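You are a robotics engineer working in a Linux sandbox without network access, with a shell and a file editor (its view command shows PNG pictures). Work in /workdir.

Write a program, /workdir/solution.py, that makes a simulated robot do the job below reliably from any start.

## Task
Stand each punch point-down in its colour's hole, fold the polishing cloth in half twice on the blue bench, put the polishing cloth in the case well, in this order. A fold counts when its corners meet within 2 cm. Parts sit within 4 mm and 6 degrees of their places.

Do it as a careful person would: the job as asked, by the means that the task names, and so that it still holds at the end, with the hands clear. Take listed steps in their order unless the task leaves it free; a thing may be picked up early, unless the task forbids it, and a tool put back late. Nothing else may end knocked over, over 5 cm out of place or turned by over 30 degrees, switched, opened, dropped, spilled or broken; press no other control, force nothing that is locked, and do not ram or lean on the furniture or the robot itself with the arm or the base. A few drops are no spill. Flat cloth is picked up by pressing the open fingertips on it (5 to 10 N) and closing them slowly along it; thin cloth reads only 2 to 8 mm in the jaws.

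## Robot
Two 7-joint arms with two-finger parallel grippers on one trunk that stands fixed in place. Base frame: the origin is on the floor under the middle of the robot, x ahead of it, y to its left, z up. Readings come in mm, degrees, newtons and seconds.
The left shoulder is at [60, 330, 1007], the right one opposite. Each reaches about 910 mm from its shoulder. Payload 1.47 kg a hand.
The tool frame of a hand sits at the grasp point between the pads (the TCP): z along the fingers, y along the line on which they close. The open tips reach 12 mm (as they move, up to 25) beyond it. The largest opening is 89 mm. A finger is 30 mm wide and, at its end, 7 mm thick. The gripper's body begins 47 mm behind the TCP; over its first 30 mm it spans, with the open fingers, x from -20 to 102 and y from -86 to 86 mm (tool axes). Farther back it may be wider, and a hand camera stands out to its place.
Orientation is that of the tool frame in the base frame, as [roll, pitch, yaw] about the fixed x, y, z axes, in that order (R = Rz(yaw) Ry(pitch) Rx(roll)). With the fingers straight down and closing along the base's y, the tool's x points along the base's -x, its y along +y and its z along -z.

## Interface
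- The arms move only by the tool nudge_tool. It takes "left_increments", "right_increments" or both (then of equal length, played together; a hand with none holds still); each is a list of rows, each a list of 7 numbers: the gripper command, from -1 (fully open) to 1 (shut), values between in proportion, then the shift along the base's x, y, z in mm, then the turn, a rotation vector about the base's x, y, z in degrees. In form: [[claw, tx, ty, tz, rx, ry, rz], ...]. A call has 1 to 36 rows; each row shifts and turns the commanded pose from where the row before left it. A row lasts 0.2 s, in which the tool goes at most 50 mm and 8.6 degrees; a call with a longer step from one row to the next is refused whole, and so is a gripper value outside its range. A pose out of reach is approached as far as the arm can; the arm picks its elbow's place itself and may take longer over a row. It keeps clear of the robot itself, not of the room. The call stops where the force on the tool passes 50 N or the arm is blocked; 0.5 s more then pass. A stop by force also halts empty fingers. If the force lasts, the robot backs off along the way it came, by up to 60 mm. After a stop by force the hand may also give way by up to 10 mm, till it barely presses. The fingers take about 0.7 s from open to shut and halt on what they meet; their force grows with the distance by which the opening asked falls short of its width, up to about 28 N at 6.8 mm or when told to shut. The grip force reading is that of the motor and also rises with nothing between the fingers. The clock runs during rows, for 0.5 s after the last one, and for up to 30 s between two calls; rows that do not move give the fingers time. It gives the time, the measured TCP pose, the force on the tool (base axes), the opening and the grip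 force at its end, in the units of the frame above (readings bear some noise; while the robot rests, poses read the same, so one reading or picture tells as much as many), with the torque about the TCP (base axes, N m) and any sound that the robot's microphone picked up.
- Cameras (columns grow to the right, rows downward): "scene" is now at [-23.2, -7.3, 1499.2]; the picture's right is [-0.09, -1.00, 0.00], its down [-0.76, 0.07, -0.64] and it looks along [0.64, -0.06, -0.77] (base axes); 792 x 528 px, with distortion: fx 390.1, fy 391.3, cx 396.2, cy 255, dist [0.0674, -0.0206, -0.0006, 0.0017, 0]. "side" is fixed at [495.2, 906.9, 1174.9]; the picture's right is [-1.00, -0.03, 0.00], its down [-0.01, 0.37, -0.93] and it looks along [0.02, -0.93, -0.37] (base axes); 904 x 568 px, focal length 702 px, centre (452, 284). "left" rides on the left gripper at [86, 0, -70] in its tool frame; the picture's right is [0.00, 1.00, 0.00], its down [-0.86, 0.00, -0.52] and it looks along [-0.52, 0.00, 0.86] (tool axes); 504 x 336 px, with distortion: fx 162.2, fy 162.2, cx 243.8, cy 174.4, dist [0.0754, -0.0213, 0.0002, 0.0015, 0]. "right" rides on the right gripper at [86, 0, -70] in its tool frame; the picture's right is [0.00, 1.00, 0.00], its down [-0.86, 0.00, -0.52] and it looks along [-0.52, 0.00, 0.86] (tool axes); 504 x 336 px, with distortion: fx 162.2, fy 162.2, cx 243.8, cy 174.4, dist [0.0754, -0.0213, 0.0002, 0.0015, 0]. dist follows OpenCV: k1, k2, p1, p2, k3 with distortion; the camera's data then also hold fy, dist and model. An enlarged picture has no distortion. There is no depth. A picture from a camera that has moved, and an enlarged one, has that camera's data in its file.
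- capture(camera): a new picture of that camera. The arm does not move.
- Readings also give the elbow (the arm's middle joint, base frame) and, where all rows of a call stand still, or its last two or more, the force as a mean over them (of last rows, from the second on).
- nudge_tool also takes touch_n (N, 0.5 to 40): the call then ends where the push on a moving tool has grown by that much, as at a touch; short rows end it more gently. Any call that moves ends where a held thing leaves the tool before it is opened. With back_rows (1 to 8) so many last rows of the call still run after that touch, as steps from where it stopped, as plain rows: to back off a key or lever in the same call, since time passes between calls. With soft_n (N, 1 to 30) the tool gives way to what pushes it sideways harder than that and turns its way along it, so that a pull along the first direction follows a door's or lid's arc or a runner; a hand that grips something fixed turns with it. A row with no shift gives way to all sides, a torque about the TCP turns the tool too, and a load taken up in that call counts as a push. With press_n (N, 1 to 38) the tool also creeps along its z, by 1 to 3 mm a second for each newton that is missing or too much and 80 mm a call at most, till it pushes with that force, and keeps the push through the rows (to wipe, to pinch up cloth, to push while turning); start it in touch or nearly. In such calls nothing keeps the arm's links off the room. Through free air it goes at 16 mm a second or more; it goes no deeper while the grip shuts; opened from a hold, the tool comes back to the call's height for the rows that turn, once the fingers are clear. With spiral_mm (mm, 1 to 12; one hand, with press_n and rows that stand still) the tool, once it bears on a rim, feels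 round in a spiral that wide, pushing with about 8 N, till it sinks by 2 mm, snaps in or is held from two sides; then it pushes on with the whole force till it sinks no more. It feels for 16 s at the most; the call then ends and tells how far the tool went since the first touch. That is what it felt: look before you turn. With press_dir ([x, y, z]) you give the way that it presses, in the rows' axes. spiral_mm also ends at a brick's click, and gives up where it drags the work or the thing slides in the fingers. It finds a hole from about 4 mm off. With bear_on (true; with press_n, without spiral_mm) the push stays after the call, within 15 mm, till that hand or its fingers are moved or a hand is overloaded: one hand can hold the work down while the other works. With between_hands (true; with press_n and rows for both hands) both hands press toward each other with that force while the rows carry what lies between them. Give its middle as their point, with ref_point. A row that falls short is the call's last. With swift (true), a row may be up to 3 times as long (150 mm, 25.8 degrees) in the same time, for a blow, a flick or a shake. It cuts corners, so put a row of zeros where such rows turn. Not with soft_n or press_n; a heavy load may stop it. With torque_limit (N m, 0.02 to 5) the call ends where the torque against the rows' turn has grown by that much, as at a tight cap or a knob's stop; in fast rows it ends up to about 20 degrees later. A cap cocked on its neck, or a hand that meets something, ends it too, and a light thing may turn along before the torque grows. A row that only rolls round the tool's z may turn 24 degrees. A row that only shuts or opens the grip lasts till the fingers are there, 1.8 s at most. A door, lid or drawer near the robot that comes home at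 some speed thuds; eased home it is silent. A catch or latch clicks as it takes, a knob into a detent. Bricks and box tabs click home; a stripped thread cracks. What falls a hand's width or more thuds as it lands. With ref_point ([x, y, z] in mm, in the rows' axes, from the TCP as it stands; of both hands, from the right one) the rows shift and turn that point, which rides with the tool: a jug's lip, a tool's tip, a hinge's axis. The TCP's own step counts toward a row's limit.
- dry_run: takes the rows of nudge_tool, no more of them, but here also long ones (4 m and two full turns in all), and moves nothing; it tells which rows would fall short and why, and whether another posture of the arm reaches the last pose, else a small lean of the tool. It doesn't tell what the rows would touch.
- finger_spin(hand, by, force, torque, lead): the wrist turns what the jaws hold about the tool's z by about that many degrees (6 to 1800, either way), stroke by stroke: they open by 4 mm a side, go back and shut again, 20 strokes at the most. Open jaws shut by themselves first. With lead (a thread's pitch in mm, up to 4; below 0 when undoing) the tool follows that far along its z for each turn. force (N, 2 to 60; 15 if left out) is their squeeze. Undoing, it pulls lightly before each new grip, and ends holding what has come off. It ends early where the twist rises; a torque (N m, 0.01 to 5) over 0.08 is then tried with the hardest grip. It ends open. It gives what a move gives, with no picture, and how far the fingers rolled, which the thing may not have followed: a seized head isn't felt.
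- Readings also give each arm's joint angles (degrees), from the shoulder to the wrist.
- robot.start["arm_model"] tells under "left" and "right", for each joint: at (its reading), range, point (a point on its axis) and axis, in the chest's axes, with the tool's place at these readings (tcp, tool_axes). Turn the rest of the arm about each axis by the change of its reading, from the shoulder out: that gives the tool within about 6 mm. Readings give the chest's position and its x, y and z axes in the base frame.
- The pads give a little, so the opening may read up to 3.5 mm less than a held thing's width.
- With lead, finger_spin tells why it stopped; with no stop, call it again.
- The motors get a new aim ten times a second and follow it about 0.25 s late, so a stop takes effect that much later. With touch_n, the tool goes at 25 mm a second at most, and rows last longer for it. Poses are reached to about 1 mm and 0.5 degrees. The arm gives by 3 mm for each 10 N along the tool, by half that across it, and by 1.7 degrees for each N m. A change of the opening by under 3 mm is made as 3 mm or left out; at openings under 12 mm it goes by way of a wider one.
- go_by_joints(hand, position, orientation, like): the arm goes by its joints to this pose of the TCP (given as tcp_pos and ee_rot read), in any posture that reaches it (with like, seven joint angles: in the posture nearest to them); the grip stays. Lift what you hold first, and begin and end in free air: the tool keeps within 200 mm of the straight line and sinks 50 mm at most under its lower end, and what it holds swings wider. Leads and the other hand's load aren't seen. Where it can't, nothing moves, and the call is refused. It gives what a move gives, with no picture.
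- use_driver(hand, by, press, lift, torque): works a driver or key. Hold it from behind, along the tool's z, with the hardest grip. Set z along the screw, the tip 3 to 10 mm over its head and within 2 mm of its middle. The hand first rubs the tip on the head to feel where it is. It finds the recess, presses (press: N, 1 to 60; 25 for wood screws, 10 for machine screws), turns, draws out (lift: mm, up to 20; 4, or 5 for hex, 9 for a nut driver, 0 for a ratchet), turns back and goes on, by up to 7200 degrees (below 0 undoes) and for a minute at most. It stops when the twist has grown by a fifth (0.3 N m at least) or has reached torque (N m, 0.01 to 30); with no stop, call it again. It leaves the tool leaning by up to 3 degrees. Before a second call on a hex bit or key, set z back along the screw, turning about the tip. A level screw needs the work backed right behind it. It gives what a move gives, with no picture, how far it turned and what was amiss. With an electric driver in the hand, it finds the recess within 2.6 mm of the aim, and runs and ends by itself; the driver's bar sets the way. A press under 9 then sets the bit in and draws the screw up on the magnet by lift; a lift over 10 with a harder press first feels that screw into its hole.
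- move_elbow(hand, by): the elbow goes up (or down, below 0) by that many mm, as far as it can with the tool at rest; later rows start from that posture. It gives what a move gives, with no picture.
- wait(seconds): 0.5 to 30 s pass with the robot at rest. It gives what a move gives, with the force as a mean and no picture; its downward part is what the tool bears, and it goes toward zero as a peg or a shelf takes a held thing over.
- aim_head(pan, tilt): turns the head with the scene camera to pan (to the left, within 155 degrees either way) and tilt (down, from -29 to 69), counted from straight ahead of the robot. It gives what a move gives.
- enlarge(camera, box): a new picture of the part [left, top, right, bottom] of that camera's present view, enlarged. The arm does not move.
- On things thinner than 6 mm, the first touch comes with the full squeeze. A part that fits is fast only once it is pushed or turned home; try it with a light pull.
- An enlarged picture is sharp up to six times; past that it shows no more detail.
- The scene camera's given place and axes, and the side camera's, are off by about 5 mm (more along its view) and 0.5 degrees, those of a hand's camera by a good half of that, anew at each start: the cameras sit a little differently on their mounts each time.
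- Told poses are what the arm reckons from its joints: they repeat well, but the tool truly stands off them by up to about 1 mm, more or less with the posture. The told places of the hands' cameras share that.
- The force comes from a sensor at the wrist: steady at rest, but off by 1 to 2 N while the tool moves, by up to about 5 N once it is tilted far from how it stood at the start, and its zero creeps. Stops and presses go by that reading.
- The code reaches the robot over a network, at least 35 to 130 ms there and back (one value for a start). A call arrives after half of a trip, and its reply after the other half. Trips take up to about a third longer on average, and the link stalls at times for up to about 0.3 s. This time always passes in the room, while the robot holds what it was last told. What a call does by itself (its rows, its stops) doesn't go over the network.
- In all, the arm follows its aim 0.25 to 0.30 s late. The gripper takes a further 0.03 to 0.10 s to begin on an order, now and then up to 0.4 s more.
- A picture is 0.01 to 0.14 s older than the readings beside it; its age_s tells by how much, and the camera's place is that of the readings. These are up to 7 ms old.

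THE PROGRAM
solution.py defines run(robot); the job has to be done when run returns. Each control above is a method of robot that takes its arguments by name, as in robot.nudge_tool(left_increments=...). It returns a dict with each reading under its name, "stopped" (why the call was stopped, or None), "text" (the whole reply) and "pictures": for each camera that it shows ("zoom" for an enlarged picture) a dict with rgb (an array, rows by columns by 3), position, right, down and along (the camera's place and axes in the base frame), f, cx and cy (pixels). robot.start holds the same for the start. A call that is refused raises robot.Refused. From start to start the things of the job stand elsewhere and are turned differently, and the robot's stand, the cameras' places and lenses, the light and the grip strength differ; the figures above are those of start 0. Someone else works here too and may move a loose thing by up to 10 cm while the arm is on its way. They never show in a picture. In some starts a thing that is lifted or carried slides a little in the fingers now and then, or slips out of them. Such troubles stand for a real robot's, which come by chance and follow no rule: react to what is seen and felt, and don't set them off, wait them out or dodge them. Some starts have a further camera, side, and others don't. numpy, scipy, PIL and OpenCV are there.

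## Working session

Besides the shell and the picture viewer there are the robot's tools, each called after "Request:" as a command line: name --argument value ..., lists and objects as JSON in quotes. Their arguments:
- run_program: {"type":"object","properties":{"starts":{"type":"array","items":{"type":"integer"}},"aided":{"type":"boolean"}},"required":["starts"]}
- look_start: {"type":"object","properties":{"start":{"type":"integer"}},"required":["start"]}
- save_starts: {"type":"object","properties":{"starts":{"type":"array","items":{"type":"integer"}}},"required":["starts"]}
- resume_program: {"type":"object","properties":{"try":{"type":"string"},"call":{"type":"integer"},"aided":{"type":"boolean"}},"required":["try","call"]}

Start 0 reads:
time_s: 0.0
left_tcp_pos: [423.7, 186.7, 1037.8]
left_ee_rot: [-180.0, 0.0, -179.9]
left_contact_force: [0.0, 0.0, 0.0]
left_moment: [0.0, 0.0, 0.0]
left_gripper_width: 88.8
left_finger_force: 0.0
left_joint angles: [39.0, -17.8, -15.1, 122.7, -4.7, 74.5, -154.2]
left_elbow: [37.1, 367.2, 1301.0]
right_tcp_pos: [458.9, -657.8, 1098.0]
right_ee_rot: [-180.0, 0.0, -179.9]
right_contact_force: [0.0, 0.0, 0.0]
right_moment: [0.0, 0.0, 0.0]
right_gripper_width: 88.8
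right_finger_force: 0.0
right_joint angles: [-26.1, 8.4, -14.8, 85.5, 2.1, 86.4, 139.0]
right_elbow: [137.9, -382.9, 1288.9]
chest position: [0.1, -0.2, 1006.8]
chest axes: [[1.0, 0.0004, 0.0], [-0.0004, 1.0, 0.0], [0.0, 0.0, 1.0]]
head pan, tilt: [-5.3, 50.1]
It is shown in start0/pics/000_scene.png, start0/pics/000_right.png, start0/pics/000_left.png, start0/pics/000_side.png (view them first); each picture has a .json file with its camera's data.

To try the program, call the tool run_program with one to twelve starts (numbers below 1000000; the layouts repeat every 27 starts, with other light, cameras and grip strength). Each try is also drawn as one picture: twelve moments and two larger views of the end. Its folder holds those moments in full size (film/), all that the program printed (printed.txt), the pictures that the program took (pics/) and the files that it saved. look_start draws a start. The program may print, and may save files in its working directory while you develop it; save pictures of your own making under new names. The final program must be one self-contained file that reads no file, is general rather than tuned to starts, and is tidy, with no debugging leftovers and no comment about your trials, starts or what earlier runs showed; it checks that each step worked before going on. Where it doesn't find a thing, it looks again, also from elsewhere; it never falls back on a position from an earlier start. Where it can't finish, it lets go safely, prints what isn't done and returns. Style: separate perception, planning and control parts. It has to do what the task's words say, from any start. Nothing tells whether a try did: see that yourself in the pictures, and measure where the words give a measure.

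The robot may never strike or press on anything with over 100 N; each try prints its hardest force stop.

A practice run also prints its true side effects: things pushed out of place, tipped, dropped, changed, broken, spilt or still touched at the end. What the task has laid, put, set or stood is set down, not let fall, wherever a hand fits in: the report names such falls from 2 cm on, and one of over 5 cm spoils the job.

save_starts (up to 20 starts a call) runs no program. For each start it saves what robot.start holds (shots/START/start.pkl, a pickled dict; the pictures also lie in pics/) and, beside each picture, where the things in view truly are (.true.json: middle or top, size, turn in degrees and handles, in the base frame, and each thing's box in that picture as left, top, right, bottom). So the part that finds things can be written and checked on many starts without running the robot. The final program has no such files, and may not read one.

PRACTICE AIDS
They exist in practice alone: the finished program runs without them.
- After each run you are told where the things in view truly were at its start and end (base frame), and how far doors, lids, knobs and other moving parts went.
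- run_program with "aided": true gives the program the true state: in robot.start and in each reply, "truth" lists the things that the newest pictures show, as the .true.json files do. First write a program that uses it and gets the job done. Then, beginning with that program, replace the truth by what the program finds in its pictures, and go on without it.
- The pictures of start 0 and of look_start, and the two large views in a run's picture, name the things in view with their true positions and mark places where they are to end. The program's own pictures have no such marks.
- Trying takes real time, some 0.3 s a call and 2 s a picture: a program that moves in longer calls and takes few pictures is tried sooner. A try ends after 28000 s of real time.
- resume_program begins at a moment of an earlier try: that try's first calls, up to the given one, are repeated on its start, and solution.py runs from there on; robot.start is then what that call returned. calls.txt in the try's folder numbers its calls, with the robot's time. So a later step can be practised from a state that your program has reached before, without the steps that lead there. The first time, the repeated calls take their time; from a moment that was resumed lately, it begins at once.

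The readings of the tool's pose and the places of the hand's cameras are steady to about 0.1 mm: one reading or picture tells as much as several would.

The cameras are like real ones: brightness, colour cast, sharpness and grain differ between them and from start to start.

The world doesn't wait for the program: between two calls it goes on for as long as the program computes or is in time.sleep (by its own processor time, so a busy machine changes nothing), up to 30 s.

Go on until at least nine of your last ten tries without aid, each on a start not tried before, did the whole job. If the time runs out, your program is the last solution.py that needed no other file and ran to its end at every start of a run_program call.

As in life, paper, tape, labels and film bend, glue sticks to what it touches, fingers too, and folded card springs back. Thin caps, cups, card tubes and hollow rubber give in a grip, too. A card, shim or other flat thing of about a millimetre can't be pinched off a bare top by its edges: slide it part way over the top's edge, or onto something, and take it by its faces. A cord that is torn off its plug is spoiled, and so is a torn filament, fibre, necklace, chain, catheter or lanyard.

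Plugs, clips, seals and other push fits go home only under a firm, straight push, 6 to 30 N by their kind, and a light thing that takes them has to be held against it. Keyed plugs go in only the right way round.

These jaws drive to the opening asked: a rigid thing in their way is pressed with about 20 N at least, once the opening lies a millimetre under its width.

```bash
cd /workdir; ls -laR . | head -50; nproc; free -g; python3 -c "import numpy, scipy, cv2, PIL; print(numpy.__version__, scipy.__version__, cv2.__version__, PIL.__version__)"; python3 --version
```

```text
.:
total 16
drwxr-xr-x  4 agent agent 4096 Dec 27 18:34 .
drwxr-xr-x 22 root  root  4096 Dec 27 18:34 ..
drwxr-xr-x  2 agent agent 4096 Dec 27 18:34 pics
drwxr-xr-x  3 agent agent 4096 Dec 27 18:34 start0

./pics:
total 8
drwxr-xr-x 2 agent agent 4096 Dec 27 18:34 .
drwxr-xr-x 4 agent agent 4096 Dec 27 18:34 ..

./start0:
total 12
drwxr-xr-x 3 agent agent 4096 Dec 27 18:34 .
drwxr-xr-x 4 agent agent 4096 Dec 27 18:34 ..
drwxr-xr-x 2 agent agent 4096 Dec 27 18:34 pics

./start0/pics:
total 1600
drwxr-xr-x 2 agent agent   4096 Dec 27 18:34 .
drwxr-xr-x 3 agent agent   4096 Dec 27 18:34 ..
-rw-r--r-- 1 agent agent    269 Jan  1  1970 000_left.json
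-rw-r--r-- 1 agent agent 255517 Jan  1  1970 000_left.png
-rw-r--r-- 1 agent agent    272 Jan  1  1970 000_right.json
-rw-r--r-- 1 agent agent 245962 Jan  1  1970 000_right.png
-rw-r--r-- 1 agent agent    273 Jan  1  1970 000_scene.json
-rw-r--r-- 1 agent agent 549701 Jan  1  1970 000_scene.png
-rw-r--r-- 1 agent agent    197 Jan  1  1970 000_side.json
-rw-r--r-- 1 agent agent 552028 Jan  1  1970 000_side.png
2
               total        used        free      shared  buff/cache   available
Mem:               3           0           3           0           0           3
Swap:              0           0           0
2.3.5 1.16.1 4.12.0 12.3.0
Python 3.13.15
```

View /workdir/start0/pics/000_scene.png

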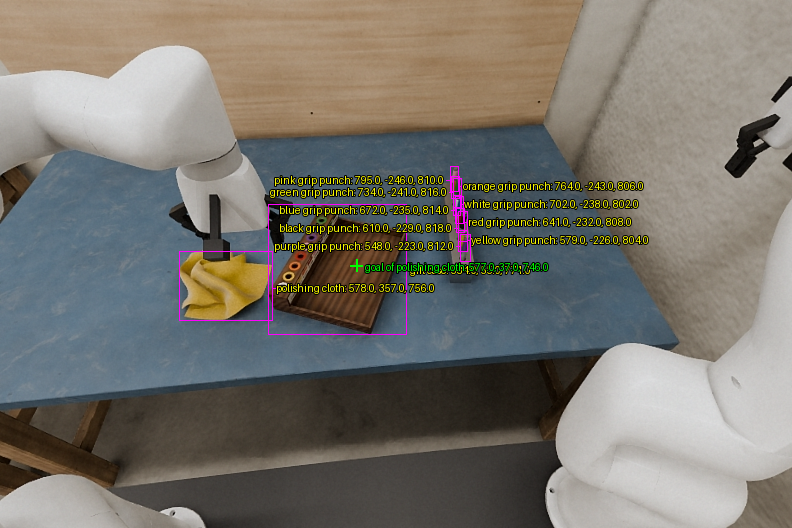

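View /workdir/start0/pics/000_side.png

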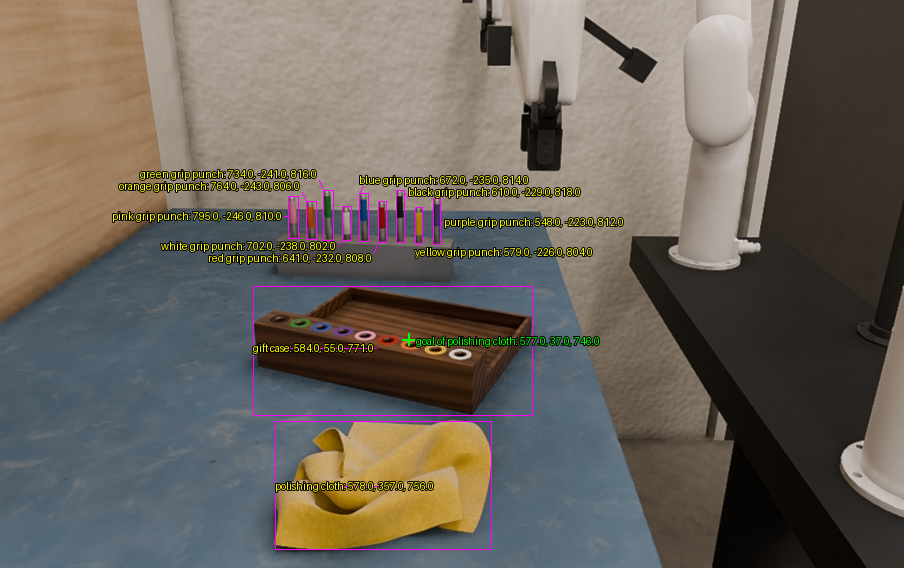

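View /workdir/start0/pics/000_left.png

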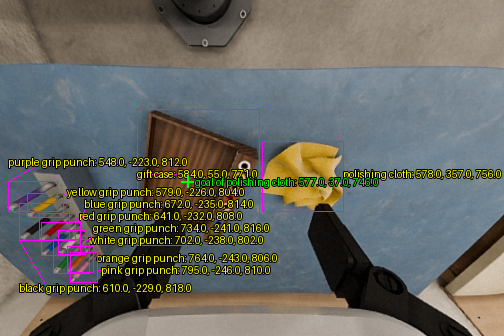

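View /workdir/start0/pics/000_right.png

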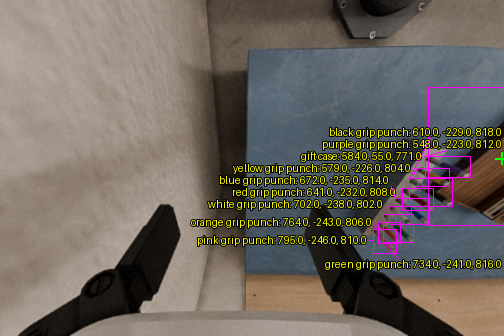

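Request:
save_starts --starts '[0,1,2,3,4,5,6,7,8,9,10,11,12,13,14,15,16,17,18,19]'

```text
shots/0: start.pkl, pics/000_scene.true.json, pics/000_right.true.json, pics/000_left.true.json, pics/000_side.true.json
shots/1: start.pkl, pics/000_scene.true.json, pics/000_right.true.json, pics/000_left.true.json, pics/000_side.true.json
shots/2: start.pkl, pics/000_scene.true.json, pics/000_right.true.json, pics/000_left.true.json, pics/000_side.true.json
shots/3: start.pkl, pics/000_scene.true.json, pics/000_right.true.json, pics/000_left.true.json, pics/000_side.true.json
shots/4: start.pkl, pics/000_scene.true.json, pics/000_right.true.json, pics/000_left.true.json, pics/000_side.true.json
shots/5: start.pkl, pics/000_scene.true.json, pics/000_right.true.json, pics/000_left.true.json, pics/000_side.true.json
shots/6: start.pkl, pics/000_scene.true.json, pics/000_right.true.json, pics/000_left.true.json, pics/000_side.true.json
shots/7: start.pkl, pics/000_scene.true.json, pics/000_right.true.json, pics/000_left.true.json, pics/000_side.true.json
shots/8: start.pkl, pics/000_scene.true.json, pics/000_right.true.json, pics/000_left.true.json, pics/000_side.true.json
shots/9: start.pkl, pics/000_scene.true.json, pics/000_right.true.json, pics/000_left.true.json, pics/000_side.true.json
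shots/10: start.pkl, pics/000_scene.true.json, pics/000_right.true.json, pics/000_left.true.json, pics/000_side.true.json
shots/11: start.pkl, pics/000_scene.true.json, pics/000_right.true.json, pics/000_left.true.json, pics/000_side.true.json
shots/12: start.pkl, pics/000_scene.true.json, pics/000_right.true.json, pics/000_left.true.json, pics/000_side.true.json
shots/13: start.pkl, pics/000_scene.true.json, pics/000_right.true.json, pics/000_left.true.json, pics/000_side.true.json
shots/14: start.pkl, pics/000_scene.true.json, pics/000_right.true.json, pics/000_left.true.json, pics/000_side.true.json
shots/15: start.pkl, pics/000_scene.true.json, pics/000_right.true.json, pics/000_left.true.json, pics/000_side.true.json
shots/16: start.pkl, pics/000_scene.true.json, pics/000_right.true.json, pics/000_left.true.json, pics/000_side.true.json
shots/17: start.pkl, pics/000_scene.true.json, pics/000_right.true.json, pics/000_left.true.json, pics/000_side.true.json
shots/18: start.pkl, pics/000_scene.true.json, pics/000_right.true.json, pics/000_left.true.json, pics/000_side.true.json
shots/19: start.pkl, pics/000_scene.true.json, pics/000_right.true.json, pics/000_left.true.json, pics/000_side.true.json
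```

```bash
cd /workdir; cat start0/pics/*.json; echo; ls shots shots/0 shots/0/*; cat shots/0/pics/*scene.true.json
```

```text
{"position": [337.9, 187.0, 1108.1], "right": [-0.0019, 1.0, 0.001], "down": [0.8559, 0.0011, 0.5171], "along": [0.5171, 0.0019, -0.8559], "f": 162.2, "cx": 243.8, "cy": 174.4, "fy": 162.2, "dist": [0.0754, -0.0213, 0.0002, 0.0015, 0], "model": "radial", "age_s": 0.04}{"position": [372.3, -658.1, 1169.0], "right": [-0.0021, 1.0, 0.0008], "down": [0.8561, 0.0013, 0.5168], "along": [0.5168, 0.0017, -0.8561], "f": 162.2, "cx": 243.8, "cy": 174.4, "fy": 162.2, "dist": [0.0754, -0.0213, 0.0002, 0.0015, 0], "model": "radial", "age_s": 0.027}{"position": [-23.2, -7.3, 1499.2], "right": [-0.0912, -0.9958, 0.0], "down": [-0.7643, 0.07, -0.6411], "along": [0.6384, -0.0584, -0.7675], "f": 390.1, "cx": 396.2, "cy": 255.0, "fy": 391.3, "dist": [0.0674, -0.0206, -0.0006, 0.0017, 0], "model": "radial", "age_s": 0.019}{"position": [495.2, 906.9, 1174.9], "right": [-0.9997, -0.0256, 0.0], "down": [-0.0094, 0.3682, -0.9297], "along": [0.0238, -0.9294, -0.3683], "f": 702.5, "cx": 452.0, "cy": 284.0, "age_s": 0.056}
shots/0/start.pkl

shots:
0
1
10
11
12
13
14
15
16
17
18
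19
2
3
4
5
6
7
8
9

shots/0:
pics
start.pkl

shots/0/pics:
000_left.json
000_left.png
000_left.true.json
000_right.json
000_right.png
000_right.true.json
000_scene.json
000_scene.png
000_scene.true.json
000_side.json
000_side.png
000_side.true.json
{"time_s": 0.0, "things": [{"name": "gift case", "centre": [584.0, 55.0, 771.0], "size": [296.0, 232.0, 62.0], "yaw": -21.0, "tilt": 0, "foot_top_z": [740.0, 802.0], "box": [268, 204, 406, 334]}, {"name": "white grip punch", "centre": [702.0, -238.0, 802.0], "size": [12.0, 12.0, 112.0], "yaw": -95.0, "tilt": 0, "foot_top_z": [746.0, 858.0], "box": [453, 195, 460, 215]}, {"name": "yellow grip punch", "centre": [579.0, -226.0, 804.0], "size": [12.0, 12.0, 116.0], "yaw": -95.0, "tilt": 0, "foot_top_z": [746.0, 862.0], "box": [458, 230, 467, 251]}, {"name": "orange grip punch", "centre": [764.0, -243.0, 806.0], "size": [12.0, 12.0, 120.0], "yaw": -95.0, "tilt": 0, "foot_top_z": [746.0, 866.0], "box": [451, 176, 459, 198]}, {"name": "red grip punch", "centre": [641.0, -232.0, 808.0], "size": [12.0, 12.0, 124.0], "yaw": -95.0, "tilt": 0, "foot_top_z": [746.0, 870.0], "box": [456, 208, 464, 232]}, {"name": "pink grip punch", "centre": [795.0, -246.0, 810.0], "size": [12.0, 12.0, 128.0], "yaw": -95.0, "tilt": 0, "foot_top_z": [746.0, 874.0], "box": [450, 166, 458, 191]}, {"name": "purple grip punch", "centre": [548.0, -223.0, 812.0], "size": [12.0, 12.0, 132.0], "yaw": -95.0, "tilt": 0, "foot_top_z": [746.0, 878.0], "box": [460, 234, 470, 261]}, {"name": "blue grip punch", "centre": [672.0, -235.0, 814.0], "size": [12.0, 12.0, 136.0], "yaw": -95.0, "tilt": 0, "foot_top_z": [746.0, 882.0], "box": [455, 196, 463, 223]}, {"name": "green grip punch", "centre": [734.0, -241.0, 816.0], "size": [12.0, 12.0, 140.0], "yaw": -95.0, "tilt": 0, "foot_top_z":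 [746.0, 886.0], "box": [453, 178, 461, 207]}, {"name": "black grip punch", "centre": [610.0, -229.0, 818.0], "size": [12.0, 12.0, 144.0], "yaw": -95.0, "tilt": 0, "foot_top_z": [746.0, 890.0], "box": [458, 211, 467, 241]}, {"name": "polishing cloth", "centre": [578.0, 357.0, 756.0], "corners": [[485.0, 275.0, 765.0], [620.0, 237.0, 741.0], [656.0, 439.0, 749.0], [488.0, 411.0, 741.0]], "top_z": 791.0, "own_corners": [[617.0, 404.0, 741.0], [651.0, 302.0, 760.0], [620.0, 237.0, 741.0], [488.0, 411.0, 741.0]], "lies_open": 0.36, "box": [179, 251, 272, 320]}, {"name": "blue bench", "top": [755.0, 150.0, 740.0], "size": [1560.0, 810.0], "yaw": -90.0}, {"name": "case well", "top": [577.0, 37.0, 746.0], "size": [282.0, 180.0], "yaw": -21.0}]}
```

Request:
save_starts --starts '[20,21,22,23,24,25,26,27,28,29,30,31,32,33,34,35,36,37,38,39]'

```text
shots/20: start.pkl, pics/000_scene.true.json, pics/000_right.true.json, pics/000_left.true.json, pics/000_side.true.json
shots/21: start.pkl, pics/000_scene.true.json, pics/000_right.true.json, pics/000_left.true.json, pics/000_side.true.json
shots/22: start.pkl, pics/000_scene.true.json, pics/000_right.true.json, pics/000_left.true.json, pics/000_side.true.json
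shots/23: start.pkl, pics/000_scene.true.json, pics/000_right.true.json, pics/000_left.true.json, pics/000_side.true.json
shots/24: start.pkl, pics/000_scene.true.json, pics/000_right.true.json, pics/000_left.true.json, pics/000_side.true.json
shots/25: start.pkl, pics/000_scene.true.json, pics/000_right.true.json, pics/000_left.true.json, pics/000_side.true.json
shots/26: start.pkl, pics/000_scene.true.json, pics/000_right.true.json, pics/000_left.true.json, pics/000_side.true.json
shots/27: start.pkl, pics/000_scene.true.json, pics/000_right.true.json, pics/000_left.true.json, pics/000_side.true.json
shots/28: start.pkl, pics/000_scene.true.json, pics/000_right.true.json, pics/000_left.true.json, pics/000_side.true.json
shots/29: start.pkl, pics/000_scene.true.json, pics/000_right.true.json, pics/000_left.true.json, pics/000_side.true.json
shots/30: start.pkl, pics/000_scene.true.json, pics/000_right.true.json, pics/000_left.true.json, pics/000_side.true.json
shots/31: start.pkl, pics/000_scene.true.json, pics/000_right.true.json, pics/000_left.true.json, pics/000_side.true.json
shots/32: start.pkl, pics/000_scene.true.json, pics/000_right.true.json, pics/000_left.true.json, pics/000_side.true.json
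shots/33: start.pkl, pics/000_scene.true.json, pics/000_right.true.json, pics/000_left.true.json, pics/000_side.true.json
shots/34: start.pkl, pics/000_scene.true.json, pics/000_right.true.json, pics/000_left.true.json, pics/000_side.true.json
shots/35: start.pkl, pics/000_scene.true.json, pics/000_right.true.json, pics/000_left.true.json, pics/000_side.true.json
shots/36: start.pkl, pics/000_scene.true.json, pics/000_right.true.json, pics/000_left.true.json, pics/000_side.true.json
shots/37: start.pkl, pics/000_scene.true.json, pics/000_right.true.json, pics/000_left.true.json, pics/000_side.true.json
shots/38: start.pkl, pics/000_scene.true.json, pics/000_right.true.json, pics/000_left.true.json, pics/000_side.true.json
shots/39: start.pkl, pics/000_scene.true.json, pics/000_right.true.json, pics/000_left.true.json, pics/000_side.true.json
```

```bash
cd /workdir; cat > /tmp/a.py <<'E'
import pickle, json, numpy as np
d=pickle.load(open('shots/0/start.pkl','rb'))
for k,v in d.items():
    if k=='pictures':
        for c,p in v.items(): print(c,{a:(b if a!='rgb' else b.shape) for a,b in p.items()})
    else: print(k,':',v)
E
python3 /tmp/a.py
```

```text
stopped : None
text : time_s: 0.0
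left_tcp_pos: [423.7, 186.7, 1037.8]
left_ee_rot: [-180.0, 0.0, -179.9]
left_contact_force: [0.0, 0.0, 0.0]
left_moment: [0.0, 0.0, 0.0]
left_gripper_width: 88.8
left_finger_force: 0.0
left_joint angles: [39.0, -17.8, -15.1, 122.7, -4.7, 74.5, -154.2]
left_elbow: [37.1, 367.2, 1301.0]
right_tcp_pos: [458.9, -657.8, 1098.0]
right_ee_rot: [-180.0, 0.0, -179.9]
right_contact_force: [0.0, 0.0, 0.0]
right_moment: [0.0, 0.0, 0.0]
right_gripper_width: 88.8
right_finger_force: 0.0
right_joint angles: [-26.1, 8.4, -14.8, 85.5, 2.1, 86.4, 139.0]
right_elbow: [137.9, -382.9, 1288.9]
chest position: [0.1, -0.2, 1006.8]
chest axes: [[1.0, 0.0004, 0.0], [-0.0004, 1.0, 0.0], [0.0, 0.0, 1.0]]
head pan, tilt: [-5.3, 50.1]
time_s : 0.0
left_tcp_pos : [423.7, 186.7, 1037.8]
left_ee_rot : [-180.0, 0.0, -179.9]
left_contact_force : [0.0, 0.0, 0.0]
left_moment : [0.0, 0.0, 0.0]
left_gripper_width : 88.8
left_finger_force : 0.0
left_joint angles : [39.0, -17.8, -15.1, 122.7, -4.7, 74.5, -154.2]
left_elbow : [37.1, 367.2, 1301.0]
right_tcp_pos : [458.9, -657.8, 1098.0]
right_ee_rot : [-180.0, 0.0, -179.9]
right_contact_force : [0.0, 0.0, 0.0]
right_moment : [0.0, 0.0, 0.0]
right_gripper_width : 88.8
right_finger_force : 0.0
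right_joint angles : [-26.1, 8.4, -14.8, 85.5, 2.1, 86.4, 139.0]
right_elbow : [137.9, -382.9, 1288.9]
chest position : [0.1, -0.2, 1006.8]
chest axes : [[1.0, 0.0004, 0.0], [-0.0004, 1.0, 0.0], [0.0, 0.0, 1.0]]
head pan, tilt : [-5.3, 50.1]
scene {'position': array([ -23.2,   -7.3, 1499.2]), 'right': array([-0.0912, -0.9958,  0.    ]), 'down': array([-0.7643,  0.07  , -0.6411]), 'along': array([ 0.6384, -0.0584, -0.7675]), 'f': 390.1, 'cx': 396.2, 'cy': 255.0, 'fy': 391.3, 'dist': array([ 0.0674, -0.0206, -0.0006,  0.0017,  0.    ]), 'model': 'radial', 'age_s': 0.019, 'rgb': (528, 792, 3)}
right {'position': array([ 372.3, -658.1, 1169. ]), 'right': array([-2.1e-03,  1.0e+00,  8.0e-04]), 'down': array([0.8561, 0.0013, 0.5168]), 'along': array([ 0.5168,  0.0017, -0.8561]), 'f': 162.2, 'cx': 243.8, 'cy': 174.4, 'fy': 162.2, 'dist': array([ 0.0754, -0.0213,  0.0002,  0.0015,  0.    ]), 'model': 'radial', 'age_s': 0.027, 'rgb': (336, 504, 3)}
left {'position': array([ 337.9,  187. , 1108.1]), 'right': array([-0.0019,  1.    ,  0.001 ]), 'down': array([0.8559, 0.0011, 0.5171]), 'along': array([ 0.5171,  0.0019, -0.8559]), 'f': 162.2, 'cx': 243.8, 'cy': 174.4, 'fy': 162.2, 'dist': array([ 0.0754, -0.0213,  0.0002,  0.0015,  0.    ]), 'model': 'radial', 'age_s': 0.04, 'rgb': (336, 504, 3)}
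side {'position': array([ 495.2,  906.9, 1174.9]), 'right': array([-0.9997, -0.0256,  0.    ]), 'down': array([-0.0094,  0.3682, -0.9297]), 'along': array([ 0.0238, -0.9294, -0.3683]), 'f': 702.5, 'cx': 452.0, 'cy': 284.0, 'age_s': 0.056, 'rgb': (568, 904, 3)}
arm_model : {'left': {'at': [38.99, -17.76, -15.14, 122.68, -4.74, 74.53, -154.16], 'range': [[-175.0, 175.0], [-116.0, 118.0], [-175.0, 175.0], [-3.0, 181.0], [-175.0, 175.0], [-95.0, 178.0], [-175.0, 175.0]], 'point': [[60.0, 330.0, 0.0], [60.0, 330.0, 0.0], [-9.5, 386.2, 279.0], [36.7, 366.5, 294.5], [355.2, 219.6, 277.7], [355.2, 219.6, 277.7], [423.6, 186.5, 180.7]], 'axis': [[0.0, 0.0, -1.0], [0.6291, 0.7773, 0.0], [0.2371, -0.1919, -0.9524], [0.414, 0.9068, -0.0796], [-0.8677, 0.4196, 0.2665], [0.4353, 0.9003, -0.0001], [-0.0002, 0.0002, 1.0]], 'slides': [False, False, False, False, False, False, False], 'tcp': [423.7, 186.5, 30.9], 'tool_axes': [[-1.0, -0.0006, -0.0002], [-0.0006, 1.0, -0.0002], [0.0002, -0.0002, -1.0]]}, 'right': {'at': [-26.14, 8.39, -14.84, 85.54, 2.13, 86.36, 139.0], 'range': [[-175.0, 175.0], [-116.0, 118.0], [-175.0, 175.0], [-3.0, 181.0], [-175.0, 175.0], [-95.0, 178.0], [-175.0, 175.0]], 'point': [[60.0, -330.0, 0.0], [60.0, -330.0, 0.0], [98.4, -348.8, 289.9], [137.5, -383.0, 282.5], [401.3, -608.1, 337.9], [401.3, -608.1, 337.9], [458.7, -657.9, 240.9]], 'axis': [[0.0, 0.0, 1.0], [0.4405, 0.8977, 0.0], [0.131, -0.0643, 0.9893], [0.6532, 0.7562, -0.0374], [0.7537, -0.6542, -0.0637], [0.6555, 0.7552, -0.0004], [-0.0004, -0.0002, -1.0]], 'slides': [False, False, False, False, False, False, False], 'tcp': [458.6, -658.0, 91.1], 'tool_axes': [[-1.0, -0.0007, 0.0004], [-0.0007, 1.0, -0.0002], [-0.0004, -0.0002, -1.0]]}}
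```

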